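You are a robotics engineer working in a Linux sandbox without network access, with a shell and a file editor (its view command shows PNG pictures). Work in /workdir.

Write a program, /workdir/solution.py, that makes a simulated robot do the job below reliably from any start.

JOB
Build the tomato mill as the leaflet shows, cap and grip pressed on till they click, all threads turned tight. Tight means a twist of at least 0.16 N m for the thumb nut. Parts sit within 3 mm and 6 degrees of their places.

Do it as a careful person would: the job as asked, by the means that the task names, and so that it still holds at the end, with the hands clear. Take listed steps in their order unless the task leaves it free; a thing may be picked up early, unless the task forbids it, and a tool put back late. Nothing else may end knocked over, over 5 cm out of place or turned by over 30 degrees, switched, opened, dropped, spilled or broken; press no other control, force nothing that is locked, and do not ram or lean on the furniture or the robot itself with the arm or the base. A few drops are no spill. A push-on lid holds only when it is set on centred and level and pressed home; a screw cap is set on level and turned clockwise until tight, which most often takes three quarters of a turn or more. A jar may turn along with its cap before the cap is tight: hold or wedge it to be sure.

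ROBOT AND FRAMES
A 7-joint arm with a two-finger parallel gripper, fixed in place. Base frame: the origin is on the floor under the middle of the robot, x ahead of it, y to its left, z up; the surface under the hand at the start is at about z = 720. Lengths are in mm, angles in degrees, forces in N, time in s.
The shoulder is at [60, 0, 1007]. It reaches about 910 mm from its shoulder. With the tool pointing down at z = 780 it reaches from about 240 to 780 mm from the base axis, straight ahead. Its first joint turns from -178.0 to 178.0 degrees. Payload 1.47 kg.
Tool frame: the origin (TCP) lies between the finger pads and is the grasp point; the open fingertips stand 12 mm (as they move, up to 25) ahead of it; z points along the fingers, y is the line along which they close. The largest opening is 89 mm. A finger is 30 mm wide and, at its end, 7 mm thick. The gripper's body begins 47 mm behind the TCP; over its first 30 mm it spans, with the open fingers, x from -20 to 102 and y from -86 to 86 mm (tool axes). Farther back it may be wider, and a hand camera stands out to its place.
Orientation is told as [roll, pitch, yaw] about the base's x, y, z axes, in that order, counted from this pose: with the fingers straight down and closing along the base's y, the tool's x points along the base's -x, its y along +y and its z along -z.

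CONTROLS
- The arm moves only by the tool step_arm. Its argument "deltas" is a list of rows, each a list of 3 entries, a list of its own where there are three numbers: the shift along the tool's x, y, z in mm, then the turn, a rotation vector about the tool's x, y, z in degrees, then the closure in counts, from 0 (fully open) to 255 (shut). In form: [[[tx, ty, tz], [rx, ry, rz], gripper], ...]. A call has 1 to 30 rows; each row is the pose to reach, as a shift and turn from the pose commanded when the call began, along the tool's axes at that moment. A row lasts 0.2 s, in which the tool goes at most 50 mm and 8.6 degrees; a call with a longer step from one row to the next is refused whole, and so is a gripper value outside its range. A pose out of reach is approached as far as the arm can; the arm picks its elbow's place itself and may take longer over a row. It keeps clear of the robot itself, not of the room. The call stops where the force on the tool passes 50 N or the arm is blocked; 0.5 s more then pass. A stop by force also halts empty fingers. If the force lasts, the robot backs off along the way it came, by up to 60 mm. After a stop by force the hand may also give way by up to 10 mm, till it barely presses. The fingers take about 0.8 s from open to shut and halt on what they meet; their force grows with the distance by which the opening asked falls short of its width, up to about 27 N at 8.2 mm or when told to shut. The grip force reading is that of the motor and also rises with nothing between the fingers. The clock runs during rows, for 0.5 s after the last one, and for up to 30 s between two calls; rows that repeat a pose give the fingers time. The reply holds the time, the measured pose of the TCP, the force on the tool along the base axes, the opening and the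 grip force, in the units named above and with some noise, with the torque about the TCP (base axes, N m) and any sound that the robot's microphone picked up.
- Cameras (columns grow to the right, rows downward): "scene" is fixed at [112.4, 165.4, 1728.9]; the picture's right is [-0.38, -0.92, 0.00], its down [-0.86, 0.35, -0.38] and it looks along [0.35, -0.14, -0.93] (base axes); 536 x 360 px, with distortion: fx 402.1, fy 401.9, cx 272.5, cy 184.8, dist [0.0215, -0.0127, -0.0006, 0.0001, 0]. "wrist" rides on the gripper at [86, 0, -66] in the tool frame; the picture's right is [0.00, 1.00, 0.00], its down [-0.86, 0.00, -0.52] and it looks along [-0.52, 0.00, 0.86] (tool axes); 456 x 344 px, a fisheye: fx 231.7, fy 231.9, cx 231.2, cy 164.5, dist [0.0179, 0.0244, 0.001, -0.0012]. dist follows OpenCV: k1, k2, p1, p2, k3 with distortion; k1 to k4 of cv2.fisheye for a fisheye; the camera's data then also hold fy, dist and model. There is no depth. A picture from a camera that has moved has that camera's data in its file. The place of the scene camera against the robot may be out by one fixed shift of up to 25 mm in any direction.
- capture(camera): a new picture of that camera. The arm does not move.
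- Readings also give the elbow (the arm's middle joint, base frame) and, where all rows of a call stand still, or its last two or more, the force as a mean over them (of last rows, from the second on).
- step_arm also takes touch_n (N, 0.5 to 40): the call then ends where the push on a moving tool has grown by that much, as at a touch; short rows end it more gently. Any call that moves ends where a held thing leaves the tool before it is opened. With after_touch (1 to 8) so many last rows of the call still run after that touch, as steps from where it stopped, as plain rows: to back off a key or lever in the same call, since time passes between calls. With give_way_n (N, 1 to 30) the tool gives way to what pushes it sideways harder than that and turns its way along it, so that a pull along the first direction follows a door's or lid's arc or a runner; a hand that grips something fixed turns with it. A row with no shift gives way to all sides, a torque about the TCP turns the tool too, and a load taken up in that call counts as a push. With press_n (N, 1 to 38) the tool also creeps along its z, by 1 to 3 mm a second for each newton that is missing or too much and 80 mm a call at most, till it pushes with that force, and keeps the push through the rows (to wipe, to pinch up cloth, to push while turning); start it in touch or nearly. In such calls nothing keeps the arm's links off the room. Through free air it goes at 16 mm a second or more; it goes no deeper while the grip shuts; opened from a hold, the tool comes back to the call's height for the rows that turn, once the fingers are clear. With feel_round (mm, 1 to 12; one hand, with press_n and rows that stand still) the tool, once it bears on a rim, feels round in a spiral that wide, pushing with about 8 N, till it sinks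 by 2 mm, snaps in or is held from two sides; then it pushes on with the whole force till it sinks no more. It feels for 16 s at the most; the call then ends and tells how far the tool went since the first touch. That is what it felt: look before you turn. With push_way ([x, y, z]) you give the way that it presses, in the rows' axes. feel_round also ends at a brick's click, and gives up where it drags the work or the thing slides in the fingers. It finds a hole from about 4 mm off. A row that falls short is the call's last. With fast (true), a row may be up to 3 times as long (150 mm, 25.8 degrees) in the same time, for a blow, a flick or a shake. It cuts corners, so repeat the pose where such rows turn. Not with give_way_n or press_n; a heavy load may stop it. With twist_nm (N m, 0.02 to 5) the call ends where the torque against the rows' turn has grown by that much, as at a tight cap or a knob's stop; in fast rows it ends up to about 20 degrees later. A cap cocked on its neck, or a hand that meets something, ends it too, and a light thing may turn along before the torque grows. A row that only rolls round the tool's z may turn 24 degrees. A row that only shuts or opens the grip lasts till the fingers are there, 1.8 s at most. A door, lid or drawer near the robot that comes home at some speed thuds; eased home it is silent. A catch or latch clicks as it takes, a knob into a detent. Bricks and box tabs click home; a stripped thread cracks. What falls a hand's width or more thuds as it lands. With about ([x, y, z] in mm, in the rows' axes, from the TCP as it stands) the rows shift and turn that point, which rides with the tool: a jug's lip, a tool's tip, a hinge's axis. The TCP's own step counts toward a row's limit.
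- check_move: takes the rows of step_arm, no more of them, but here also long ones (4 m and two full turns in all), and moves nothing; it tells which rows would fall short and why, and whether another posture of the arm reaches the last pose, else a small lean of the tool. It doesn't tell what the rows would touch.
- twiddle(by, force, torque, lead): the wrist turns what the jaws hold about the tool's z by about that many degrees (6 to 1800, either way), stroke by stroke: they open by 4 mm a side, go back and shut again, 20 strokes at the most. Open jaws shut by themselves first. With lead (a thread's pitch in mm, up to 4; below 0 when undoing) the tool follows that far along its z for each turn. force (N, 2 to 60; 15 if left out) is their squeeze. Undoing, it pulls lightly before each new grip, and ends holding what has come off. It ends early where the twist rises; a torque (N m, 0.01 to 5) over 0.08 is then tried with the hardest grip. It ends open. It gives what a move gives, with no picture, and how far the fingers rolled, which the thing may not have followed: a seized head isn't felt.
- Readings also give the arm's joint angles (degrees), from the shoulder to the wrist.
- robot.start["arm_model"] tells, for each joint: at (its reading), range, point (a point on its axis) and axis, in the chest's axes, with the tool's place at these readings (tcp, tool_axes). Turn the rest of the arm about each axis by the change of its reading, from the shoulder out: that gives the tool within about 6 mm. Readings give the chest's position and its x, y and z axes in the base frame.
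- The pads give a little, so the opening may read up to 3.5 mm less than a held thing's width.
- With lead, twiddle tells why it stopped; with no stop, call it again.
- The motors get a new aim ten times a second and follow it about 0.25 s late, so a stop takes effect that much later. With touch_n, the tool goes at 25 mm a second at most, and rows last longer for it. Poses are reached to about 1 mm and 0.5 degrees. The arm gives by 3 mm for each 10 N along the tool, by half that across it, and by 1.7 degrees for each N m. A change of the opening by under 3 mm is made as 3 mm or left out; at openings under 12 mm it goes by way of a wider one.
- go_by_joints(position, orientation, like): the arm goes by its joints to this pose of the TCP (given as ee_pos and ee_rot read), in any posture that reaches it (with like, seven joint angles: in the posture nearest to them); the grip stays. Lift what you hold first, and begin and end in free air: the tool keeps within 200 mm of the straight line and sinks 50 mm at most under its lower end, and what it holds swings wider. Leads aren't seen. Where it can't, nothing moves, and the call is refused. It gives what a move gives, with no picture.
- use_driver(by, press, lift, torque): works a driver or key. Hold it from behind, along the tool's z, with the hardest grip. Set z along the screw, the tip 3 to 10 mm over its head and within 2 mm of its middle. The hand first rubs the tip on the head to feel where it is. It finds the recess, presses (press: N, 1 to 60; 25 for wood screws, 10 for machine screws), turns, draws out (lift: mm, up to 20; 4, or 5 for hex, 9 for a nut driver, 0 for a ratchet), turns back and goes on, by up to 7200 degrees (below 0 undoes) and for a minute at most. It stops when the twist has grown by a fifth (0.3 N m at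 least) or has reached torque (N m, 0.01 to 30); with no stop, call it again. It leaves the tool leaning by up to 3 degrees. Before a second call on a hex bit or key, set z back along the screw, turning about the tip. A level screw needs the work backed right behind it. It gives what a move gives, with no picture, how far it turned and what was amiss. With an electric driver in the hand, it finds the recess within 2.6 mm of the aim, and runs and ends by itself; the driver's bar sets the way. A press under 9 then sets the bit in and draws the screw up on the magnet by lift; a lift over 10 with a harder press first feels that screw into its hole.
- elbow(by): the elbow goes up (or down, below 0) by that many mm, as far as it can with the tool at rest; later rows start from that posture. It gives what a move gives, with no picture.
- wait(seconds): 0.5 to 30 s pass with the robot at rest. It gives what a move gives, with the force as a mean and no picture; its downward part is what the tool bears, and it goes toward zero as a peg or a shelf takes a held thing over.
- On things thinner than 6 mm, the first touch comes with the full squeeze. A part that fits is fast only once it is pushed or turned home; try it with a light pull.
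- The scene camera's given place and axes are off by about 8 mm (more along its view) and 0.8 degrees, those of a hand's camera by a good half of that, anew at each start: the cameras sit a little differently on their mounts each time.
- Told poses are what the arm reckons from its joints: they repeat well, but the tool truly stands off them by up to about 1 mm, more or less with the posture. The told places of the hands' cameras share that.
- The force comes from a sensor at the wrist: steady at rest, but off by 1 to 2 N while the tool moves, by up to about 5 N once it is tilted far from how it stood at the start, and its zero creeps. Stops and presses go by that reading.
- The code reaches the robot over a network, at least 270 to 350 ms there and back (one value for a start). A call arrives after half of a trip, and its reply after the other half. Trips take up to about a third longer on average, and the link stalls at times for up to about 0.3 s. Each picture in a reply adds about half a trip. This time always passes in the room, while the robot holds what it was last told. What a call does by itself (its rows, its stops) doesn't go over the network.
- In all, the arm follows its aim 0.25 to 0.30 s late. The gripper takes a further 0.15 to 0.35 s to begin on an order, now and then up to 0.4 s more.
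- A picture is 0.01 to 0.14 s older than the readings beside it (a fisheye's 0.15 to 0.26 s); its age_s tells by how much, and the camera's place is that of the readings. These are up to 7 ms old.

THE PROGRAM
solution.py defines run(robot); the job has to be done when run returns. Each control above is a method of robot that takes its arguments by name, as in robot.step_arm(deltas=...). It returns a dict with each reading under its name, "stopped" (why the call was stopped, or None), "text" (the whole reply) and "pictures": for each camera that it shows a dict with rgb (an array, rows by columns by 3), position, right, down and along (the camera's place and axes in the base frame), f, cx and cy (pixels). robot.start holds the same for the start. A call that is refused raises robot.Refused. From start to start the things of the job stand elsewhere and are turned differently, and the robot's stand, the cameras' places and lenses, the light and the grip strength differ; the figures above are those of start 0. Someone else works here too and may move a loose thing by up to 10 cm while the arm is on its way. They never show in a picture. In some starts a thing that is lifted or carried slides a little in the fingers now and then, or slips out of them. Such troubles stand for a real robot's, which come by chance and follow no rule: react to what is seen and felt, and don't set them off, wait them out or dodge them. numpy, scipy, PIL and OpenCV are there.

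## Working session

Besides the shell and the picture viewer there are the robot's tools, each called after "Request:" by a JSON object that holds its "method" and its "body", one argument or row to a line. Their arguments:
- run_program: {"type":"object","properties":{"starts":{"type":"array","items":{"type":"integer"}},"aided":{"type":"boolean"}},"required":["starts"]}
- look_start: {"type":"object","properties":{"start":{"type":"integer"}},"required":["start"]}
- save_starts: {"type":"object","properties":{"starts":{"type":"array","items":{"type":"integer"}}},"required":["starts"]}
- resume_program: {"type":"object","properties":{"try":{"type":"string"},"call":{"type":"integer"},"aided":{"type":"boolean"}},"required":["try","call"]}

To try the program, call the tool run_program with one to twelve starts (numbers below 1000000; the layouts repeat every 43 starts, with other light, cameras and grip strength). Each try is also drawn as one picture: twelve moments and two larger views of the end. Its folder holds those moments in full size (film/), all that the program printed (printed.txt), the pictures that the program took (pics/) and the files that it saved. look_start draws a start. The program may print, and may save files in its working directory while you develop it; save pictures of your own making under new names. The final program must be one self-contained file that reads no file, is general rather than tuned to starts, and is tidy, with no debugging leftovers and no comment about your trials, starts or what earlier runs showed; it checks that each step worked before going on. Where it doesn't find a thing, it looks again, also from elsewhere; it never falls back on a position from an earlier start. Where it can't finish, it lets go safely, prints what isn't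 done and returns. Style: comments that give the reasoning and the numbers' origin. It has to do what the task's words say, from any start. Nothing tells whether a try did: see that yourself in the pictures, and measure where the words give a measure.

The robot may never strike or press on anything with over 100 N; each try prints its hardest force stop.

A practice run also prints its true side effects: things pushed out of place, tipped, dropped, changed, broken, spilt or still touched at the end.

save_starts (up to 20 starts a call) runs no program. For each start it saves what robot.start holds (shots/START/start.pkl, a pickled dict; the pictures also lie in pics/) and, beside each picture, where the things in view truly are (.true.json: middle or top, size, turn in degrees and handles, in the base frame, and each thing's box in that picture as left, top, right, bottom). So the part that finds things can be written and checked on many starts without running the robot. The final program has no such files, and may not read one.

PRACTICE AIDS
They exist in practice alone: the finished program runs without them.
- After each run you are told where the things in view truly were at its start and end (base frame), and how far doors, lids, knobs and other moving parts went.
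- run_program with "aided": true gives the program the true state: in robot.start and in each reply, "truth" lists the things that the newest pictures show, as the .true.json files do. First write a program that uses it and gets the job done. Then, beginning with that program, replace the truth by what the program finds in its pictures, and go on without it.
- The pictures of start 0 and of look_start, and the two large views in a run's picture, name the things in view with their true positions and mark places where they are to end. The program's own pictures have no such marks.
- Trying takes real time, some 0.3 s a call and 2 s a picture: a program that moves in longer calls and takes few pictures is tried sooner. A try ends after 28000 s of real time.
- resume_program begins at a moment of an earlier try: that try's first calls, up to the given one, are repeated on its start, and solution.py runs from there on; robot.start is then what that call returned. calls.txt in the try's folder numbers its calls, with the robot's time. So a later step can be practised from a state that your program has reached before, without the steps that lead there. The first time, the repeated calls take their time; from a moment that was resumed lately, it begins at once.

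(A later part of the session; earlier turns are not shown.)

```bash
cd /workdir/dev; cat src/40_hand.py src/50_view.py
```

```text
# ---------------------------------------------------------------- hand and arm

WIDEST = 88.8   # opening at 0 counts; it falls about evenly to nothing at 255
WRIST = 247.0   # the wrist lies this far behind the TCP


def tip_reach(width):
    """How far the fingertips stand ahead of the TCP: they swing on links of 55 mm."""
    return np.sqrt(55.0 ** 2 - (width / 2 - 8.9) ** 2) - 30.3


def pads(width):
    tip = tip_reach(width)
    return [Box((-15, 15), (s * width / 2, s * (width / 2 + 7)), (tip - 38, tip)) for s in (-1, 1)]


@functools.cache
def hand_shape(width):
    """Pads, fingers, knuckles, outer links and housing, in the tool frame."""
    tip, half, boxes = tip_reach(width), width / 2, pads(width)
    link = tip - 62 - 0.22 * width
    for s in (-1, 1):
        boxes += [Box((-9, 9), (s * (half + 7), s * (half + 13)), (tip - 45, tip - 10)),
                  Box((-16, 16), (s * (half + 2), s * (half + 22)), (tip - 58, tip - 39)),
                  Box((-16, 16), (s * min(half + 2, 18), s * (half + 22)), (-50, min(tip - 52, -46))),
                  Box((-8, 8), (s * (half + 20), s * (half + 34)), (link - 15, (tip - 48 + link) / 2)),
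                  Box((-8, 8), (s * (half + 30), s * (54 + 0.4 * width)), (link - 22, link + 3))]
    return Shape(boxes + [Box((-23, 36), (-54, 54), (-75, -47)), Box((-30, 40), (-54, 54), (-115, -75)),
                          Box((-40, 40), (-54, 54), (-290, -115))])


@functools.cache
def hand_points(width):
    """Points over the hand and its camera, dense enough that an 8 mm rod cannot hide between them."""
    camera = [Box((70, 110), (-13, 13), (-98, -60)), Box((30, 80), (-6, 6), (-130, -90))]
    points = []
    for box in hand_shape(width).solids + camera:
        step = 5.0 if box.half.max() < 25 else 7.5 if box.half.max() < 60 else 12.0
        grid = np.stack(np.meshgrid(*[np.linspace(-1, 1, int(np.ceil(2 * h / step)) + 1) for h in box.half]), -1)
        grid = grid.reshape(-1, 3)
        points.append(box.middle + box.half * grid[np.abs(grid).max(1) > 0.999])
    return np.vstack(points)


class Kinematics:
    """Forward and inverse kinematics from the arm model that the robot gives."""

    def __init__(self, start):
        model = start['arm_model']
        chest = Pose(start['chest position'], np.array(start['chest axes']).T)
        self.at, self.range = np.array(model['at']), np.array(model['range'])
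        self.points, self.axes = chest(model['point']), unit(np.array(model['axis']) @ chest.R.T)
        self.tool = chest @ Pose(model['tcp'], Rotation.from_matrix(np.array(model['tool_axes']).T).as_matrix())
        self.shoulder = self.points[1]

    def forward(self, q):
        """The tool's pose, and a point on each joint's axis with that axis."""
        R, p, points, axes = np.eye(3), np.zeros(3), [], []
        for point, axis, angle in zip(self.points, self.axes, q - self.at):
            points.append(R @ point + p)
            axes.append(R @ axis)
            R = R @ turn(axis * angle)
            p = points[-1] - R @ point
        return Pose(p, R) @ self.tool, np.array(points), np.array(axes)

    def solve(self, pose, seed):
        """Joint angles near the seed that put the tool at this pose; or None."""
        if norm(pose(-WRIST * Z) - self.shoulder) > 725:    # 649 + 76 mm of arm
            return None
        q = np.array(seed, float)
        ease = np.array([1, 1, 0.3, 1, 0.7, 1, 1])      # the third joint is to move least
        for _ in range(40):
            tool, points, axes = self.forward(q)
            error = np.r_[pose.p - tool.p, 200 * cv2.Rodrigues(pose.R @ tool.R.T)[0].ravel()]
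            if norm(error) < 0.1:
                return q
            J = np.hstack([np.cross(axes, tool.p - points), 200 * axes]).T * ease
            move = np.degrees(ease * (J.T @ np.linalg.solve(J @ J.T + 25 * np.eye(6), error)))
            q += move * min(1, 25 / np.abs(move).max())
        return None

    def follow(self, pose, seed):
        """The same, if rows get there too: no joint is to come near its stop, nor the elbow near straight or shut."""
        low, high = self.range.T + [[5, 5, 5, 25, 5, 5, 5], [-5, -5, -5, -10, -5, -5, -5]]
        q = self.solve(pose, seed)
        return q if q is not None and (q > np.minimum(low, seed - 1)).all() and (q < np.maximum(high, seed + 1)).all() else None

    def inverse(self, pose, seed=None):
        """Joint angles of the usual posture: elbow up and in the arm's plane, well inside the limits; or None."""
        if seed is None:
            azimuth = heading(pose(-200 * Z) - self.shoulder)
            out = np.degrees(np.arctan2(pose.axis @ turn(Z * azimuth)[:, 0], -pose.axis[2]))
            seed = [azimuth, 15, 0, 110, 0, 55 - out, 180 - (Pose(R=pose.R @ DOWN).yaw - azimuth) % 360]
        if (q := self.solve(pose, seed)) is None:
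            return None
        q[6] = wrap(q[6])
        inside = (q > self.range[:, 0] + 8).all() and (q < self.range[:, 1] - 8).all()
        return q if inside and 22 < q[3] < 166 and abs(q[2]) < 45 and abs(q[4]) < 115 else None

    def way(self, first, last):
        """Even steps of the joints, each of which moves the tool by some 30 mm or 8 degrees at most."""
        return np.linspace(first, last, int(np.abs(last - first) @ [1, 1, 1, 1, 0.5, 0.5, 0.25] / 2) + 2)[1:]

    def clear(self, q, things, gap=70.0):
        """Are forearm and wrist clear of everything? They are up to 60 mm thick round these points; the forearm bows aside."""
        _, points, axes = self.forward(q)
        forearm = points[4] - np.outer(np.arange(0, 301, 50), axes[4])
        points = np.vstack([forearm, forearm[:5] + 50 * axes[5], points[6:]])
        return points[:, 2].min() - TABLE >= gap and all(t.distance(points, gap) >= gap for t in things)


class Arm:
    """The robot's controls in base-frame poses, with its latest readings."""

    def __init__(self, robot):
        self.robot, self.counts = robot, 0
        self.sounds = ''    # what has been heard since this was last emptied
        self.kinematics = Kinematics(robot.start)
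        self.read(robot.start)

    def read(self, reply, aim=None):
        """Take in a reply; True unless the call was stopped."""
        self.stopped = reply.get('stopped')
        self.sounds += ' '.join(line for line in reply['text'].splitlines() if line.startswith('heard'))
        self.pose = Pose(reply['ee_pos'], Rotation.from_euler('xyz', reply['ee_rot'], degrees=True).as_matrix() @ DOWN)
        self.q, self.width = np.array(reply['joint angles']), reply['grip_width']
        # Rows count from the pose last commanded, about which the tool scatters by up to 1 mm.
        # Where that pose is not known, as after a stop, the measured one stands in for it.
        known = aim and not self.stopped and norm(aim.p - self.pose.p) < 1.8 and twist(aim, self.pose) < 1
        self.aim = aim if known else self.pose
        return not self.stopped

    def hears(self, *sounds):
        """Has one of these been heard? It counts only once."""
        heard = any(sound in self.sounds for sound in sounds)
        for sound in sounds:
            self.sounds = self.sounds.replace(sound, '')
        return heard

    def step(self, poses, **options):
        """Through these poses, one to a row; True unless it was stopped."""
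        for call in (poses[k:k + 30] for k in range(0, len(poses), 30)):
            steps = [self.aim.inverse() @ pose for pose in call]
            rows = [[step.p.tolist(), turn_of(step.R).tolist(), self.counts] for step in steps]
            yields = 'give_way_n' in options or 'press_n' in options
            if not self.read(self.robot.step_arm(deltas=rows, **options), None if yields else call[-1]):
                return False
        return True

    def line(self, goal, stride=40.0, **options):
        """Straight to the goal, at most `stride` mm a row."""
        rows = int(max(norm(goal.p - self.aim.p) / stride, twist(self.aim, goal) / 7.5)) + 1
        return self.step([between(self.aim, goal, share) for share in np.linspace(0, 1, rows + 1)[1:]], **options)

    def sink(self, seat, up):
        """Slowly down along this line to 3 mm past the seat, giving way sideways, till something pushes back with 6 N."""
        while (left := (self.aim.p - seat.p) @ up + 3) > 1.5:
            if not self.line(self.aim.shifted(-up * min(left, 47)), 1.6, touch_n=6, give_way_n=1.5) or left < 47:
                break

    def press(self, force, rows, up, **options):
        """Push down along this line with this force."""
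        return self.step([self.aim] * rows, press_n=force, push_way=(-up @ self.aim.R).tolist(), **options)

    def by_joints(self, pose, q):
        """To this pose in this posture. Some ways, as through a straight wrist, are refused: rows can follow those."""
        angles = Rotation.from_matrix(pose.R @ DOWN).as_euler('xyz', degrees=True).tolist()
        try:
            return self.read(self.robot.go_by_joints(position=pose.p.tolist(), orientation=angles, like=q.tolist()), pose)
        except self.robot.Refused:
            way = [self.kinematics.forward(q)[0] for q in self.kinematics.way(self.q, q)]
            return self.line(way[0]) and self.step(way[1:-1]) and self.line(pose)

    def jaws(self, width):
        self.counts = int(round(255 * np.clip(1 - width / WIDEST, 0, 1)))
        self.step([self.aim])

    def wait(self, seconds):
        self.read(self.robot.wait(seconds=seconds), self.aim)


# ---------------------------------------------------------------- pictures

def tint(rgb):
    """log(red/green), log(blue/green) and log brightness: shade moves only the last."""
    r, g, b = np.moveaxis(np.log(rgb.astype(np.float32) + 4), -1, 0)
    return np.stack([r - g, b - g, (r + g + b) / 3], -1)


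# Tints against white, as measured on the parts: the palest and the deepest hue,
# the scatter about the line between them, and the least and greatest brightness.
GREEN = (-0.28, -0.09), (-0.60, -0.17), 0.06, -1.8, 0.1
RED = (0.70, 0.05), (1.90, 0.00), 0.16, -2.2, 0.2
STEEL = (-0.03, 0.05), (-0.09, 0.10), 0.04, -0.6, 0.7
COLOURS = {
    'stand': GREEN, 'bar': GREEN, 'hopper': RED, 'cap': RED, 'sieve': STEEL, 'paddle': STEEL, 'crank': STEEL,
    'bowl': ((0.00, -0.03), (0.03, -0.08), 0.03, -0.7, 0.5),
    'bush': ((0.00, 0.00), (0.02, -0.03), 0.04, -0.55, 0.7),
    'weight': ((-0.27, 0.32), (-0.95, 0.70), 0.09, -1.8, 0.3),
    'sleeve': ((0.44, -0.52), (0.85, -1.35), 0.11, -1.9, 0.3),
    'nut': ((0.08, -0.50), (0.26, -1.45), 0.10, -2.1, 0.5),
    'grip': ((0.19, -0.25), (0.26, -0.35), 0.05, -0.62, 0.3),
    'board': ((-0.08, 0.11), (-0.14, 0.18), 0.04, -1.3, -0.6),
    'leaflet': ((0.00, 0.00), (-0.01, 0.01), 0.08, -0.9, 0.2),
}


def sample(image, uv, how=cv2.INTER_LINEAR):
    grid = np.float32(uv).reshape(len(uv), -1, 2)
    return cv2.remap(image, grid, None, how).reshape(uv.shape[:-1] + image.shape[2:])


class Camera:
    """The wrist camera: its fisheye lens, its place on the hand, and what white looks like to it."""

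    def __init__(self, picture, tool):
        self.focal, self.centre = np.array([picture['f'], picture['fy']]), np.array([picture['cx'], picture['cy']])
        self.dist, self.size = np.array(picture['dist'], float), np.array(picture['rgb'].shape[1::-1])
        axes = Rotation.from_matrix(np.array([picture[k] for k in ('right', 'down', 'along')]).T).as_matrix()
        self.mount = tool.inverse() @ Pose(picture['position'], axes)
        self.white = np.zeros(3, np.float32)

    def project(self, local):
        off = np.maximum(np.hypot(local[..., 0], local[..., 1]), 1e-9)
        angle = np.arctan2(off, local[..., 2])
        scale = angle * np.polyval(np.r_[self.dist[::-1], 1], angle ** 2) / off
        return local[..., :2] * scale[..., None] * self.focal + self.centre

    def frames(self, uv, border=5):
        """Inside the picture? Its corners, beyond 1.1 radians from the middle, are black."""
        return (np.abs(uv - self.size / 2) < self.size / 2 - border).all(-1) & (norm((uv - self.centre) / self.focal) < 1.1)

    def balance(self, views):
        """White is the paper under the work: the brightest pixels, but for those that may be overexposed."""
        tints = np.vstack([view.tint[:200:3, ::3].reshape(-1, 3) for view in views])
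        pale = tints[:, 2] - np.abs(tints[:, :2]).max(1)
        low, high = np.percentile(pale, (94, 97))
        self.white = np.median(tints[(pale >= low) & (pale <= high)], axis=0)


class View:
    """A picture, with where the hand was and how far it was open."""

    def __init__(self, camera, rgb, tool, width):
        self.camera, self.tool, self.width = camera, tool, width
        self.load = []      # what the hand held then, once that is known
        self.lab = cv2.cvtColor(np.float32(rgb) / 255, cv2.COLOR_RGB2Lab) * np.float32([2.55, 1.5, 1.5])
        self.tint = tint(cv2.GaussianBlur(np.float32(rgb), (0, 0), 0.7))
        self.likeness = functools.cache(self.likeness)

    @property
    def pose(self):
        return self.tool @ self.camera.mount

    def project(self, points):
        return self.camera.project(self.pose.local(points))

    def likeness(self, colour, shade=0.0):
        """For each pixel, 0 to 1: how well it matches the colour, which may be darker by `shade`."""
        pale, deep, scatter, darkest, brightest = (np.float32(c) for c in colour)
        t = self.tint - self.camera.white
        hue, span = t[..., :2] - pale, deep - pale
        off = norm(hue - np.clip(hue @ span / (span @ span), 0, 1)[..., None] * span)
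        lit = np.minimum(t[..., 2] - darkest + shade, brightest - t[..., 2])
        return np.exp(-0.5 * (off / scatter) ** 2) * np.clip(0.5 + lit / 0.3, 0, 1)

    def blank(self, mask, solids, pose):
        """Set the mask to 0 where these solids are in the picture."""
        eye = pose.local(self.pose.p)
        for solid in solids:
            points = self.pose.local(pose(np.vstack([points for points, _ in solid.edges(eye, 8)])))
            if (ahead := points[:, 2] > 0).any():
                cv2.fillConvexPoly(mask, cv2.convexHull(np.int32(self.camera.project(points[ahead]))), 0)
        return mask

    def free(self):
        """1 where the hand is not in the picture."""
        mask = self.blank(np.ones(self.lab.shape[:2], np.float32), hand_shape(round(self.width)).solids[:-2], self.tool)
        return cv2.erode(mask, np.ones((9, 9)))

    def unexplained(self, things, colour):
        """1 where the picture shows neither the hand, a part that is known already, nor a known thing of this colour."""
        mask = self.free.copy()
        for thing in things + self.load:
            if thing.kind in COUNT or thing.kind == 'stand' and colour is GREEN:
                self.blank(mask, thing.shape.solids, thing.pose)
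        return mask

    def sees(self, thing, local, others):
        """Which of these points of the thing are hidden neither by itself, the hand nor other things?"""
        points, eye = thing.pose(local), self.pose.p
        seen = self.camera.frames(self.project(points))
        starts = points + unit(eye - points)
        screens = [(thing.shape, thing.pose, -0.15), (hand_shape(round(self.width)), self.tool, 0.6)]
        screens += [(t.shape, t.pose, 0.3) for t in others + self.load if t is not thing]
        for shape, pose, margin in screens:
            if seen.any():
                seen[seen] = ~shape.blocks(pose.local(starts[seen]), pose.local(eye), margin)
        return seen

    def outline(self, thing, others):
        """The visible edges of the thing, in its own frame: points some 4 pixels apart, and tangents."""
        step = max(norm(thing.middle - self.pose.p) / 60, thing.shape.radius / 30)
        points, tangents = thing.shape.edges(thing.pose.local(self.pose.p), step)
        seen = self.sees(thing, points, others)
        points, tangents = points[seen], tangents[seen]
        apart = np.unique(np.round(self.project(thing.pose(points)) / 2.5), axis=0, return_index=True)[1]
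        return points[apart], tangents[apart]

    def match(self, thing, outline, reach):
        """Look across each edge point for the picture's edge, up to `reach` pixels off.

        Gives the points, how many pixels each edge lies off, how clear it is (0 to 1),
        and how many pixels a point would go that way per mm of shift.
        """
        points = thing.pose(outline[0])
        uv = self.project(points)
        slopes = np.stack([self.project(points + 0.1 * e) - uv for e in np.eye(3)], -1) / 0.1
        along = unit(np.einsum('nij,nj->ni', slopes, outline[1] @ thing.pose.R.T))
        across = along[:, ::-1] * [1, -1]
        offsets = np.arange(-reach - 2, reach + 2.1, 0.5)
        comb = uv[:, None] + across[:, None] * offsets[:, None]
        profile = sum(sample(self.lab, comb + k * along[:, None], cv2.INTER_CUBIC) for k in (-1, 0, 1)) / 3
        contrast = norm(profile[:, 2:] - profile[:, :-2])
        before, here, after = contrast[:, 2:-4], contrast[:, 3:-3], contrast[:, 4:-2]
        merit = (here >= before) * (here > after) * np.sqrt(here) * np.exp(-(offsets[4:-4] / reach) ** 2)
        like = sample(self.likeness(COLOURS[thing.kind]), comb)
        merit *= 0.35 + np.maximum(like[:, :-8], like[:, 8:])     # the thing's own edge has its colour beside it
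        best = np.arange(len(uv)), merit.argmax(1)
        a, b, c = before[best], here[best], after[best]
        off = offsets[4:-4][best[1]] + np.clip(0.25 * (a - c) / np.minimum(a - 2 * b + c, -1e-6), -0.5, 0.5)
        clear = np.clip((b - 3) / 10, 0, 1) * (merit[best] > 0)
        return points, off, clear, np.einsum('ni,nij->nj', across, slopes)


# How far a thing may be from where it is thought: mm along x, y, z and degrees about them.
LEVEL = (20, 20, 0.01, 0.01, 0.01, 20)
FLAT = (20, 20, 0.3, 0.2, 0.2, 20)
FREE = (20, 20, 20, 30, 30, 30)


def fit(groups, views, others, spread=FREE, reaches=(8, 5, 3, 2, 1.5), axes=None, about=None, calibrate=False):
    """Move each group of things, as one body, till its edges lie on those in the pictures.

    Robust Gauss-Newton, with a search that narrows from round to round. `spread` counts along
    `axes` and about the point `about`. With `calibrate` the camera's mount is found too.
    """
    axes = np.eye(3) if axes is None else axes
    camera, count = views[0].camera, len(groups)
    stiffness = np.r_[np.tile(1 / np.square(spread), count), np.full(6, 0.01 if calibrate else 1e12)]
    gone, pivots = np.zeros(6 * count + 6), [(g[0].middle if about is None else about).copy() for g in groups]
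    members = [(k, thing, view) for k, group in enumerate(groups) for thing in group for view in views]
    for n, reach in enumerate(reaches):
        if n % 2 == 0:
            outlines = [view.outline(thing, others) for _, thing, view in members]
        found = []
        for (k, thing, view), outline in zip(members, outlines):
            if len(outline[0]):
                points, off, clear, slope = view.match(thing, outline, reach)
                J, eye = np.zeros((len(off), len(gone))), view.pose
                J[:, -6:] = -np.c_[slope @ eye.R, np.radians(np.cross(points - eye.p, slope)) @ eye.R]
                J[:, 6 * k:6 * k + 6] = np.c_[slope @ axes, np.radians(np.cross(points - pivots[k], slope)) @ axes]
                found.append((J, off, clear))
        if not found:
            return
        J, off, clear = (np.concatenate(f) for f in zip(*found))
        move = np.zeros(len(gone))
        for scale in np.geomspace(2 * reach, max(0.8, reach / 2), 6):
            weight = clear / (1 + ((off - J @ move) / scale) ** 2) ** 2
            move = np.linalg.solve((J.T * weight) @ J + np.diag(stiffness), (J.T * weight) @ off - stiffness * gone)
        gone += move
        camera.mount = camera.mount @ Pose(move[-6:-3], turn(move[-3:]))
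        for group, pivot, (shift, spin) in zip(groups, pivots, move.reshape(-1, 2, 3) @ axes.T):
            for thing in group:
                thing.pose = thing.pose.turned(turn(spin), pivot).shifted(shift)
            pivot += shift


def edge_agreement(thing, views, others):
    """0 to 1: how well the pictures bear out the thing's edges."""
    marks = [np.zeros(5)]
    for view in views:
        outline = view.outline(thing, others)
        if len(outline[0]):
            _, off, clear, slope = view.match(thing, outline, 3)
            marks.append(clear * np.exp(-0.5 * (off / (0.8 + 0.3 * norm(slope))) ** 2))
    return np.concatenate(marks).mean()


def agreement(thing, views, others):
    """0 to 1: how well the pictures bear out the thing's edges and its colour."""
    colours = [np.zeros(1)]
    for view in views:
        skin = thing.shape.coat[view.sees(thing, thing.shape.coat, others)]
        if len(skin):
            shade = 0.4 if norm(view.pose.p - thing.middle) < 280 else 0.0     # from close by, the hand takes the light
            colours.append(sample(view.likeness(COLOURS[thing.kind], shade), view.project(thing.pose(skin))))
    return edge_agreement(thing, views, others) * np.sqrt(np.concatenate(colours).mean())


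def wrong_end(thing, views):
    """Is the dark mouth of a cap or grip at the end that was taken for the closed one?"""
    ring, doubt = [turn(Z * a)[:, 0] * 6.5 for a in range(0, 360, 30)], 0.0
    for view, (z, side) in itertools.product(views, ((0, -1), (2 * thing.shape.middle[2], 1))):
        facing = side * unit(view.pose.p - thing.pose(Z * z)) @ thing.pose.axis
        if facing > 0.15:
            light = sample(view.tint, view.project(thing.pose(np.vstack([0 * X, ring]) + Z * z)))[:, 2]
            # A mouth is a good 0.4 darker in log brightness than the face round it, a closed end not at all.
            doubt += side * facing * (min(np.median(light[1:]) - light[0], 0.6) - 0.2)
    return doubt > 0


def footprint(thing, cell):
    """A filter for the thing's shape from above: it gives 1 where the colour fills it and no more."""
    skin = thing.pose(thing.shape.skin(cell)) - thing.middle
    band, size = round((5 + thing.shape.radius / 10) / cell), round(thing.shape.radius / cell)
    inside = np.zeros((2 * (size + band) + 3,) * 2, np.float32)
    if thing.kind == 'leaflet':     # it leans: only its foot is near the table
        skin = skin[skin[:, 2] < skin[:, 2].min() + 50]
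    inside[tuple((np.round(skin[:, :2] / cell).astype(int) + len(inside) // 2).T)] = 1
    inside = cv2.morphologyEx(inside, cv2.MORPH_CLOSE, np.ones((3, 3)))
    around = cv2.dilate(inside, cv2.getStructuringElement(cv2.MORPH_ELLIPSE, (2 * band + 1,) * 2)) - inside
    if thing.kind == 'leaflet':
        around[:, round(skin[:, 1].max() / cell) + len(inside) // 2:] = 0
    return inside / inside.sum() - around / around.sum()


def sightings(kind, views, others, centre, radius, count, yaws):
    """The likeliest places for a thing: its colour is mapped onto the table and searched for its footprint."""
    shape = SHAPES[kind]
    cell = np.clip(shape.radius / 22, 2, 6)
    side = np.arange(-radius - shape.radius, radius + shape.radius, cell)
    grid = np.stack(np.meshgrid(centre[0] + side, centre[1] + side, [TABLE + SEEN_AT.get(kind, 20)], indexing='ij'), -1)
    grid = grid[:, :, 0]
    total, weights = np.zeros(grid.shape[:2], np.float32), np.full(grid.shape[:2], 1e-6, np.float32)
    for view in views:
        uv = view.project(grid)
        weight = view.camera.frames(uv) * sample(view.unexplained(others, COLOURS[kind]), uv) * (400 / norm(grid - view.pose.p)) ** 8
        total += weight * sample(view.likeness(COLOURS[kind]), uv)
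        weights += weight
    colour, poses = total / weights, []
    answer, which = np.full(colour.shape, -1, np.float32), np.zeros(colour.shape, int)
    if kind == 'leaflet':       # unlike the plain paper on the table, it is a patchwork of white and print
        share = cv2.GaussianBlur(colour, (0, 0), 1.2)
        colour = 4 * share * (1 - share)
    for lean in RESTS.get(kind, [np.eye(3)]):
        mask = footprint(Thing(kind, Pose(R=lean)), cell)
        for yaw in yaws or range(0, PERIOD.get(kind, 1), 6 if shape.radius > 100 else 20):
            spin = cv2.getRotationMatrix2D((len(mask) // 2,) * 2, yaw, 1)
            one = cv2.filter2D(colour, -1, cv2.warpAffine(mask, spin, mask.shape))
            which[one > answer], answer = len(poses), np.maximum(one, answer)
            poses.append(turn(Z * yaw) @ lean)
    # Within 240 mm of the base there is only the robot's own stand. Parts are likeliest on and near the boards.
    answer *= (norm(grid[..., :2] - centre[:2]) < radius) * (norm(grid[..., :2]) > 240)
    if kind in COUNT and (plates := [t.shape.box.distance(t.pose.local(grid)) for t in others if t.kind in ('stand', 'board')]):
        answer /= 1 + (np.maximum(np.min(plates, axis=0), 0) / 250) ** 2
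    for other in others:
        if other.kind not in ('stand', 'board') or other.kind == kind:
            answer[other.shape.box.distance(other.pose.local(grid)) < (15 if other.kind == 'leaflet' else 1)] = 0
    for _ in range(count):
        at = np.unravel_index(answer.argmax(), answer.shape)
        if answer[at] < 0.12:
            return
        yield rested(kind, poses[which[at]], grid[at], TABLE if kind in ('stand', 'board', 'leaflet') else BOARD), answer[at]
        answer[norm(grid - grid[at]) < 0.9 * shape.radius] = 0


def rested(kind, R, place, floor):
    """A thing turned by R, with its middle over `place` and its lowest point at `floor`."""
    shape = SHAPES[kind]
    return Thing(kind, Pose([*(place - R @ shape.middle)[:2], floor - (shape.skin(4) @ R[2]).min()], R))


def nearest(views, thing, count):
    """The views that show the thing from closest by."""
    shown = [v for v in views if v.camera.frames(uv := v.project(thing.middle[None]), 12)[0] and sample(v.free, uv)[0]]
    return sorted(shown or views, key=lambda v: norm(v.pose.p - thing.middle))[:count]


def postures(thing):
    """Ways in which the thing might be turned where it is."""
    R = thing.pose.R
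    yaw = turn(Z * heading(R[:, 2 if thing.kind in SMALL else 0]))
    if thing.kind == 'paddle':
        return [R @ turn(Z * a) for a in range(0, 360, 40)]
    if thing.kind == 'crank':
        return [R] + [yaw @ turn(Z * a) @ turn(X * b) for a in (0, 180) for b in (0, 90, -90)]
    if thing.kind in SMALL:
        leans = [(0, 0), (0, 180)] + [(a, 90) for a in range(0, 360, 45)] + [(a, 40) for a in range(0, 360, 60)]
        return [R, R @ turn(Y * 180)] + [yaw @ turn(Z * a) @ turn(Y * b) for a, b in leans]
    return [R]


def float_height(thing, others):
    """How far the thing is above the table, the boards or the stand's plate."""
    points = thing.pose(thing.shape.skin(4))
    floor = np.full(len(points), TABLE)
    for other in others:
        if other.kind in ('board', 'stand') and thing.kind not in ('board', 'stand', 'leaflet'):
            floor[(np.abs(other.pose.local(points)[:, :2]) < other.shape.box.half[:2] - 2).all(1)] = BOARD
    return (points[:, 2] - floor).min()


def unsupported(thing, others):
    """How far the thing is from resting on the floor under it or on another part."""
    afloat = float_height(thing, others)
    if afloat < 3:
        return abs(afloat)
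    under = thing.pose(thing.shape.skin(4))
    under = under[under[:, 2] < thing.middle[2]]
    return min([afloat] + [abs(t.distance(under, afloat)) for t in others if t.kind in COUNT or t.kind == 'stand'])


def settle(thing, views, others, rounds, spread=FREE, turns=postures):
    """The pose near the thing's that the pictures bear out best, and its agreement with them.

    A fit only finds the nearest match, so it starts from every posture, and in later
    rounds again from the best place so far and from small jolts of the best poses.
    """
    def guess(middle, R):
        return Thing(thing.kind, Pose(middle - R @ thing.shape.middle, R))

    random, ranked, others = np.random.default_rng(0), [], [t for t in others if t is not thing]
    jolt = np.minimum(np.array(spread) / 3, [3] * 3 + [200 / thing.shape.radius] * 3)
    for _ in range(rounds):
        best = ranked[0][0] if ranked else thing
        guesses = [guess(best.middle, R) for R in turns(best)]
        for (parent, _), _ in itertools.product(ranked[:2], range(3)):
            shift, spin = random.normal(0, jolt).reshape(2, 3)
            guesses.append(guess(parent.middle + shift, turn(spin) @ parent.pose.R))
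        for one in guesses:
            fit([[one]], views, others, spread, (9, 6, 4, 3, 2))
            ranked.append((one, agreement(one, views, others) / (1 + max(unsupported(one, others) - 3, 0) / 12)))
        ranked.sort(key=lambda pair: -pair[1])
    return ranked[0]


def identify(kind, views, others, centre, radius, yaws=None):
    """Things of this kind that the pictures may show round `centre`, each with its agreement, the likeliest first."""
    spread = FLAT if kind in ('stand', 'board', 'leaflet') else (20, 20, 10, 10, 10, 30)
    turns = postures if kind in ('paddle', 'crank', 'grip') else lambda thing: [thing.pose.R]
    found = []
    for thing, answer in sightings(kind, views, others, centre, radius, 6 if kind == 'grip' else 4, yaws):
        if found and answer < 0.6 * found[0][2]:
            break
        thing, score = settle(thing, nearest(views, thing, 3), others, 2, spread, turns)
        if not any(t.kind == kind and norm(t.middle - thing.middle) < thing.shape.radius / 2 for t in others):
            found.append((thing, score, answer))
    return [entry[:2] for entry in sorted(found, key=lambda entry: -entry[1] * np.sqrt(entry[2]))]
```

```bash
cd /workdir/dev; cat src/60_grasp.py src/70_work.py
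```

```text
# ---------------------------------------------------------------- grasps

class Hold(NamedTuple):
    tool: Pose      # the TCP in the part's frame
    width: float    # of the part between the pads
    lean: float     # of the fingers against the part's axis
    cost: float


def sites(kind):
    """Where the pads may meet a part, each as (frame, width, half height of the contact).

    The frame's y is the line of closing and its z runs down the contact.
    """
    def across(width, bottom, top, x=0.0, spin=0):
        return Pose((x, 0, (bottom + top) / 2), turn(Z * spin) @ DOWN), width, (top - bottom) / 2

    def wall(radius, z, slope, spins):
        frames = [Pose((0, radius, z), turn(-X * slope) @ DOWN @ turn(Z * flip)) for flip in (0, 180)]
        return [(upright((0, 0, 0), spin) @ frame, 5, 10) for spin in spins for frame in frames]

    return {'bowl': wall(53.8, 41, 11, [0]), 'hopper': wall(64.6, 46, 17.3, [0, -20, 20, -40, 40]),
            'sieve': [across(12, 5, 22.5)], 'paddle': [across(10, 72, 101, 0, a) for a in range(0, 360, 15)],
            'weight': [across(40, 0, 16)], 'sleeve': [across(20, 0, 20)], 'bush': [across(26, 10, 20)],
            'bar': [across(30, 0, 10, x) for x in (0, -30, 30)], 'nut': [across(28, 4, 15)],
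            'crank': [across(20, 0, 12.4, 0, a) for a in (0, 180)] + [across(78, 0, 8.2, 29, a) for a in (90, 270)],
            'cap': [across(19, 0, 12.8)], 'grip': [across(22, 10, 35)]}[kind]


@functools.cache
def holds(kind):
    """Ways to hold a part, the best first: fingers along its axis, much of it between the pads, and centred."""
    found = []
    leans = range(-180, 180, 15) if kind in SMALL + ('crank',) else range(-45, 46, 15)
    for (frame, width, half), lean, side, depth in itertools.product(
            sites(kind), leans, (0, -6, 6, -11, 11), (-2, 0.5, 3, 5.5, 8, 11, 15)):
        R = turn(Y * lean)      # the contact's middle lies `depth` behind the fingertips and `side` off their middle
        contact = np.outer(np.linspace(-half, half, 21), Z) @ R + (side, 0, -depth)
        covered = 2 * half * np.mean((np.abs(contact[:, 0]) <= 14) & (contact[:, 2] <= -0.5))
        if covered >= 4.5:
            tool = frame @ Pose(R @ (-side, 0, depth - tip_reach(width)), R)
            cost = abs(lean) / 15 + 12 / covered + abs(side) / 15 + abs(frame.p[0]) / 20 + abs(depth - half) / 20
            found.append(Hold(tool, width, lean, cost + (kind == 'hopper') * abs(frame.p[0]) / 40))
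    return sorted(found, key=lambda hold: hold.cost)


def alike(kind, pose):
    """All the poses in which the part looks and fits the same."""
    spins = np.arange(0, 360, PERIOD.get(kind, 15))
    if kind in SMALL:       # one of these keeps the line of closing level, however the part leans
        spins = np.arange(0, 360, 15) + heading(pose.R[2])
    poses = [pose @ upright((0, 0, 0), a) for a in spins]
    return poses + [p @ Pose().turned(turn(X * 180), SHAPES[kind].middle) for p in poses if kind in REVERSIBLE]


def roughly(thing):
    """Poses up to 16 degrees nearer upright than the part's own: closing pads pull it straight by that much."""
    tips = [turn(unit(np.cross(thing.pose.axis, Z)) * a) for a in (8, 16) if a < thing.pose.tilt + 3]
    return [pose for R in tips for pose in alike(thing.kind, thing.pose.turned(R, thing.middle))]


TOUCHING = -1.5     # with this much to spare the fingertips just touch


def room(tool, width, things, tips_only=False):
    """The hand's spare distance from the table and from these things, up to 10 mm; below 0 is too close.

    It needs 1.5 mm at the fingertips and more farther back, where errors of angle count too.
    """
    local = hand_points(round(width))
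    if tips_only:
        local = local[local[:, 2] > tip_reach(width) - 1]
    points, needed = tool(local), 1.5 + 0.04 * np.maximum(norm(local[:, ::2]) - 30, 0)
    spare = min((points[:, 2] - TABLE - needed).min(), 10.0)
    for thing in things:
        if spare >= TOUCHING and norm(thing.middle - tool.p) < thing.shape.radius + (70 if tips_only else 310):
            inner = thing.pose.local(points)
            near = (np.abs(inner - thing.shape.middle) < thing.shape.box.half + 22).all(1)
            spare = (thing.shape.distance(inner[near]) - needed[near]).min(initial=spare)
    return spare


def backed(tool, distance):
    return tool.shifted(-tool.axis * distance)


class Plan(NamedTuple):
    hold: Hold
    pick: Pose      # the tool as it takes the part
    opening: float
    goal: Pose      # the part where it is set down


STAND_OFF = 50.0    # from this far back the hand has its last look before it takes a part
LIFT = 45.0         # a part goes straight up this far, past its neighbours


class Planner:
    """Finds poses of the hand that the arm can reach and in which it touches nothing it should not."""

    def __init__(self, kinematics):
        self.kinematics = kinematics
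        self.failed = []    # poses of the tool that were of no use

    @contextlib.contextmanager
    def trying(self, tool):
        """If trouble comes of this pose, it is not chosen again."""
        self.failed.append(tool)
        yield
        self.failed.pop()

    def ease(self, tools, things):
        """How comfortably the arm reaches all these poses, from 0 down; None if it does not."""
        q, ease = None, 0.0
        for tool in tools:
            q = self.kinematics.inverse(tool, q)
            if q is None or abs(q[6]) > 160 or not self.kinematics.clear(q, things, 78):
                return None
            # Least comfortable: the elbow nearly straight, the wrist straight or much twisted, the hand rolled far.
            ease = min(ease, -max(50 - q[3], 0) / 10 - max(25 - abs(q[5]), 0) / 8 - abs(q[4]) / 60 - abs(q[6]) / 120)
        return ease

    def promising(self, tool, width, things, least):
        """A quick test: the fingers point within 65 degrees of down, their tips are free, and it has not failed before."""
        return (tool.axis[2] < -0.42 and not any(norm(tool.p - f.p) < 12 and twist(tool, f) < 25 for f in self.failed)
                and room(tool, width, things, True) >= least)

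    def rate(self, tool, width, opening, rise, things, least):
        """How good a place this is to take or leave a part that goes `rise` mm straight up.

        None if it is out of reach, or if the hand has less than `least` to spare there.
        """
        if not self.promising(tool, width, things, least) or (spare := room(tool, opening, things)) < least:
            return None
        ease = self.ease([tool, tool.shifted(Z * rise), backed(tool, STAND_OFF)], things)
        if ease is None:
            return None
        way = [(backed(tool, d), opening) for d in (10, 22, 35, STAND_OFF)]
        way += [(tool.shifted(Z * h), width) for h in np.linspace(0, rise, 4)]
        for pose, gap in way:
            if (spare := min(spare, room(pose, gap, things))) < least:
                return None
        return ease + min(spare, 6) / 3

    def best(self, tool, width, opening, poses, rise, things, least):
        """The best of these poses for a part that is held by `tool`, or None."""
        rated = [(self.rate(pose @ tool, width, opening, rise, things, least), pose) for pose in poses]
        return max((pair for pair in rated if pair[0] is not None), key=lambda pair: pair[0], default=(0, None))[1]

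    def plan(self, choice, kind, starts, goals, rise, others):
        """The best of these holds with which the part can be taken at a start and set down at a goal; or None."""
        alone, hopeless = Thing(kind, Pose(Z * 2 * TABLE)), set()
        ranked = sorted((hold.cost + extra, k, least) for k, hold in enumerate(choice) for least, extra in ((1.2, 0), (0, 0.6)))
        for _, k, least in ranked:      # a hold that leaves next to no room counts as a worse one
            hold = choice[k]
            if k in hopeless or not (any(self.promising(start @ hold.tool, hold.width, others, 0) for start in starts) and any(
                    room(goal @ hold.tool, hold.width, others) >= 0 for goal in goals[::len(goals) // 9 + 1])):
                hopeless.add(k)
                continue
            for opening in np.minimum(max(hold.width, 10) + np.array([15, 8]), WIDEST):
                if all(room(backed(alone.pose @ hold.tool, d), opening, [alone]) > -0.5 for d in (0, 15, 30)):
                    start = self.best(hold.tool, hold.width, opening, starts, LIFT, others, least)
                    if start:
                        goal = self.best(hold.tool, hold.width, hold.width + 8, goals, rise, others, least)
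                        if goal:
                            return Plan(hold, start @ hold.tool, opening, goal)
                        break
        return None

    def viewpoints(self, camera, thing, distance, others, count):
        """Poses from which the camera sees the thing from close by, from sides well apart."""
        outward, options = turn(Z * heading(thing.middle - self.kinematics.shoulder)), []
        screens = [t for t in others if t.kind != 'board']
        for farther, lean in itertools.product((0, 40, 80, 130), (0, 15, 30, -15, 42)):
            found = []
            for roll in range(30, 331, 30):
                tool = backed(Pose(thing.middle, outward @ turn(-Y * lean) @ turn(Z * roll) @ DOWN), distance + farther)
                if room(tool, WIDEST, others + [thing]) >= 10 and self.ease([tool], others) is not None:
                    eye, points = (tool @ camera.mount).p, thing.pose(thing.shape.coat)
                    hidden = [t.shape.blocks(t.pose.local(points), t.pose.local(eye), -0.5) for t in screens]
                    found.append((roll, tool, np.any(hidden, axis=0).mean()))
            for chosen in itertools.combinations(found, count):
                rolls, tools, hidden = zip(*chosen)
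                if (np.diff(rolls) >= 60).all():    # best: little hidden, close, upright and 120 degrees apart
                    spread = norm(180 + 60 * np.arange(1 - count, count, 2) - rolls)
                    options.append((max(hidden) + farther / 400 + abs(lean) / 300 + spread / 600, tools))
            if options and min(cost for cost, _ in options) < 0.3 + farther / 150:
                break
        if not options:
            raise Trouble(f'no place from which to see the {thing.kind}')
        return list(min(options, key=lambda option: option[0])[1])


# ---------------------------------------------------------------- moving and looking

class Worker:
    """The arm and its camera, with what they know of the table."""

    def __init__(self, robot):
        self.robot, self.arm = robot, Arm(robot)
        self.camera = Camera(robot.start['pictures']['wrist'], self.arm.pose)
        self.kinematics = self.arm.kinematics
        self.planner = Planner(self.kinematics)
        self.things, self.mill = [], []     # all that is known to stand on the table; those of it that are built in
        self.held = self.in_hand = None     # the part between the fingers; its pose in the tool frame
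        self.mirages = []                   # what was taken for a part, but could not be seen or taken as one
        self.span = 0.0                     # the opening read when the fingers closed on it
        self.area = self.kinematics.shoulder + turn(Z * 30) @ (400 * X), 800    # all that the arm can reach

    def but(self, *things):
        return [t for t in self.things if t not in things]

    def loose(self, *kinds):
        return [t for t in self.but(*self.mill) if t.kind in (kinds or COUNT)]

    def check(self, went):
        if not went:
            raise Trouble(f'a move was stopped ({self.arm.stopped})')

    def clear(self, tool, q, margin):
        """Are the hand, what it holds and the forearm clear of everything?"""
        if self.held:
            points, gap = (tool @ self.in_hand)(self.held.shape.skin(5)), margin + 2
            if points[:, 2].min() - TABLE < gap or any(t.distance(points, gap) < gap for t in self.things):
                return False
        return room(tool, self.arm.width, self.things) >= margin and self.kinematics.clear(q, self.things)

    def straight(self, a, b, q):
        """Is the straight way from a to b within reach and clear? q are the joints at a."""
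        for share in np.linspace(0, 1, int(max(norm(b.p - a.p) / 12, twist(a, b) / 6)) + 2)[1:]:
            tool = between(a, b, share)
            if (joints := self.kinematics.follow(tool, q)) is None or not self.clear(tool, joints, -1.0):
                return False
        return True

    def raised(self, tool, height, posture=None):
        """The pose lifted to this height, and drawn in or out as far as reach demands.

        With it come its joints, in the usual posture unless another is given.
        """
        tool = tool.shifted(Z * max(height - tool.p[2], 0))
        for _ in range(25):
            q = self.kinematics.inverse(tool) if posture is None else self.kinematics.follow(tool, posture)
            if q is not None:
                break
            out = tool(-WRIST * Z) - self.kinematics.shoulder
            tool = tool.shifted(unit(out * [1, 1, 0]) * (-15 if norm(out) > 450 else 15))
        return tool, q

    def rise(self, height, **options):
        self.check(self.arm.line(self.raised(self.arm.aim, height, self.arm.q)[0], **options))

    def cross(self, goal):
        """Up as far as needed, over by the joints, and down to the goal; False if there is no such way.

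        Rows let the elbow wander off to the side; this brings the arm back to the usual posture.
        """
        arm, kinematics, posture = self.arm, self.kinematics, self.kinematics.inverse(goal)
        floor = min(arm.aim.p[2], goal.p[2]) - 50       # lower down there may be things that are not known yet
        for height in (0, 800, 840, 880, 920, 960, 1000, 1040, 1080, 1120, 1200):
            (a, first), (b, last) = self.raised(arm.aim, height, arm.q), self.raised(goal, height, posture)
            if first is None or last is None:
                continue
            way = ((kinematics.forward(q)[0], q) for q in kinematics.way(first, last))
            if (all(tool.p[2] > floor and self.clear(tool, q, 7.0) for tool, q in way)
                    and self.straight(arm.aim, a, arm.q) and self.straight(b, goal, last)):
                break
        else:
            return False
        if norm(a.p - arm.aim.p) > 1:
            self.check(arm.line(a))
        # Pieces of up to 60 degrees keep the joints' own way close to the one that was checked.
        pieces = int(np.abs((last - arm.q) * [1, 1, 1, 1, 1, 1, 0.4]).max() / 60) + 1
        for q in np.linspace(arm.q, last, pieces + 1)[1:-1]:
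            self.check(arm.by_joints(kinematics.forward(q)[0], q))
        self.check(arm.by_joints(b, last))
        if norm(goal.p - b.p) > 1:
            self.check(arm.line(goal))
        if norm(goal.p - arm.pose.p) > 4:
            raise Trouble('the arm fell short')
        return True

    def go(self, goal):
        """Through free air to the goal; if need be by way of poses high over both ends."""
        if not self.cross(goal):
            for end in (self.arm.aim, goal):
                self.cross(self.raised(end, 1060)[0])
            if not self.cross(goal):
                raise Trouble('no clear way')

    def withdraw(self):
        """After trouble: back out of whatever the hand is in. A part that has slipped out is lost for now."""
        arm = self.arm
        arm.wait(0.5)
        if self.held and arm.width < max(self.span - 4.5, 1):
            self.held = None
        for _ in range(8):
            if self.clear(arm.aim, arm.q, 7):
                break
            arm.line(arm.aim.shifted(Z * 20) if self.held else backed(arm.aim, 20), 2.5, touch_n=12)

    def look(self):
        view = View(self.camera, self.robot.capture(camera='wrist')['pictures']['wrist']['rgb'], self.arm.pose, self.arm.width)
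        if self.held:
            view.load = [Thing(self.held.kind, view.tool @ self.in_hand)]
        return view

    def look_from(self, tools):
        """A picture from each of these poses, beginning at the nearer end."""
        turns = [np.abs(self.kinematics.inverse(tool) - self.arm.q).max() for tool in (tools[0], tools[-1])]
        views = []
        for tool in tools[::-1] if turns[1] < turns[0] else tools:
            self.go(tool)
            views.append(self.look())
        return views

    def look_at(self, thing, count=2):
        distance = 55 + 0.7 * thing.shape.radius
        return self.look_from(self.planner.viewpoints(self.camera, thing, distance, self.but(thing), count))

    def sweep(self, radius, height):
        """Five looks down on the table from an arc round the shoulder; the hand leans out of the picture."""
        tools = []
        for azimuth in np.linspace(-40, 100, 5):
            outward = turn(Z * azimuth)
            tool = Pose(R=outward @ turn(-Y * 33) @ turn(Z * 180) @ DOWN)
            eye = self.kinematics.shoulder * [1, 1, 0] + outward[:, 0] * radius + Z * height
            tool, q = self.raised(tool.shifted(eye - tool(self.camera.mount.p)), 0)
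            if q is not None and self.clear(tool, q, 10):
                tools.append(tool)
        return self.look_from(tools) if tools else []

    def survey(self):
        """Find the stand, calibrate the camera on it, and find everything else."""
        self.rise(1060)
        mount = self.camera.mount
        for arc in ARCS[:1] * 2 + ARCS[2:]:
            views = self.sweep(*arc)
            self.camera.balance(views)
            for stand, _ in identify('stand', views, [], *self.area)[:1]:
                self.things = [stand]
                close = self.look_at(stand, 3)
                stand.pose = upright([*stand.pose.p[:2], TABLE], stand.pose.yaw)
                fit([[stand]], close + nearest(views, stand, 2), [], LEVEL, (20, 14, 10, 7, 5, 3, 2, 1.5, 1.5), calibrate=True)
                if min(agreement(stand, [view], []) for view in close) > SURE:
                    self.stand, self.mill = stand, [stand]
                    self.see_furniture(views + close)
                    return self.take_stock(views + close)
                self.camera.mount = mount
        raise Trouble('the stand is not to be found')

    def see_furniture(self, views):
        """The two boards, and the leaflet, which stands behind the work and faces the one who does it."""
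        for _ in range(2):
            self.things += [board for board, _ in identify('board', views, self.things, *self.area)[:1]]
        board = self.things[-1].pose
        ahead = board.R[:, 1] * np.sign(board.R[:, 1] @ self.stand.middle)
        middle, facing = np.mean([t.middle for t in self.things], axis=0), round(heading(ahead)) - 90
        for leaflet, _ in identify('leaflet', views, self.things, middle + 400 * ahead, 350, range(facing - 12, facing + 13, 4))[:1]:
            leaflet.pose = leaflet.pose.shifted(-12 * ahead)     # to spare, as it is seen only from afar
            self.things.append(leaflet)

    def take_stock(self, views):
        """Forget loose parts that these pictures do not bear out, and add those that are missing."""
        for thing in self.loose():
            if agreement(thing, nearest(views, thing, 2), self.things) < 0.1:
                self.things.remove(thing)
        for kind, count in COUNT.items():
            for _ in range(count - sum(t.kind == kind for t in self.things + [self.held] if t)):
                found = [thing for thing, score in identify(kind, views, self.things, *self.area) if score > 0.15 and not any(
                    m.kind == kind and norm(m.middle - thing.middle) < 10 + m.shape.radius / 2 for m in self.mirages)]
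                self.things += found[:1]

    def disown(self, thing):
        self.things.remove(thing)
        self.mirages.append(thing)

    def find(self, kind):
        """A loose part of this kind, seen from close by just now, with those pictures."""
        for arc in [None] + ARCS + ARCS[:1]:
            if arc:
                self.take_stock(self.sweep(*arc))
            for thing in sorted(self.loose(kind), key=lambda t: t.pose.tilt):
                try:
                    if views := self.locate(thing):
                        return thing, views
                except Trouble:
                    self.withdraw()
                self.disown(thing)
        self.mirages.clear()    # as nothing else is there, they are worth another look
        raise Trouble(f'the {kind} is not to be found')

    def locate(self, thing):
        """Two close looks tell how a loose part lies; None if it is not there, nor moved to a place nearby."""
        for _ in range(3):
            views, others = self.look_at(thing), self.but(thing)
            best, score = settle(thing, views, others, 3)
            if score > SURE and min(agreement(best, [view], others) for view in views) > SURE / 2:
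                thing.pose = best.pose
                self.rest(thing, views)
                self.see_neighbours(thing, views)
                return views
            found = identify(thing.kind, views[-1:], others, thing.middle, 130)
            if not found or found[0][1] < SURE:
                return None
            thing.pose = found[0][0].pose
        return None

    def see_neighbours(self, thing, views):
        """The fingers have to get in between the part and those next to it."""
        for other in self.loose():
            if other is not thing and other.distance(thing.pose(thing.shape.skin(8))) < 45:
                best, score = settle(other, views, self.but(other), 2)
                if score > SURE:
                    other.pose = best.pose
                    self.rest(other, views)

    def rest(self, thing, views):
        """Put right what edges tell badly: which end is which, and whether the part stands quite upright."""
        others = self.but(thing)
        if thing.pose.axis[2] < 0 if thing.kind in REVERSIBLE else thing.kind in ('cap', 'grip') and wrong_end(thing, views):
            thing.turn_over()
            fit([[thing]], views, others, FREE, (3, 2, 1.5))
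        before, score = thing.pose, agreement(thing, views, others)
        if before.tilt < (20 if thing.kind in ('crank', 'bar') else 6):     # from above, a roll about their length hardly shows
            thing.pose = before.turned(swing(before.axis, Z), thing.middle)
            fit([[thing]], views, others, (5, 5, 5, 0.01, 0.01, 5), (3, 2, 1.5))
            if agreement(thing, views, others) < score - 0.08:
                thing.pose = before

    def resting(self, thing):
        """The thing's pose with its height taken from what it lies on, which is surer than pictures."""
        afloat = float_height(thing, self.things)
        return thing.pose.shifted(-Z * afloat * (abs(afloat) < 5))


# Radius and height of the camera's arcs: over the work, over the far side, and over the near side.
ARCS = [(470, 1150), (640, 1100), (300, 1100)]
SURE = 0.3      # from close by a real part agrees by 0.4 to 0.85, something like it by 0.25 at most
```

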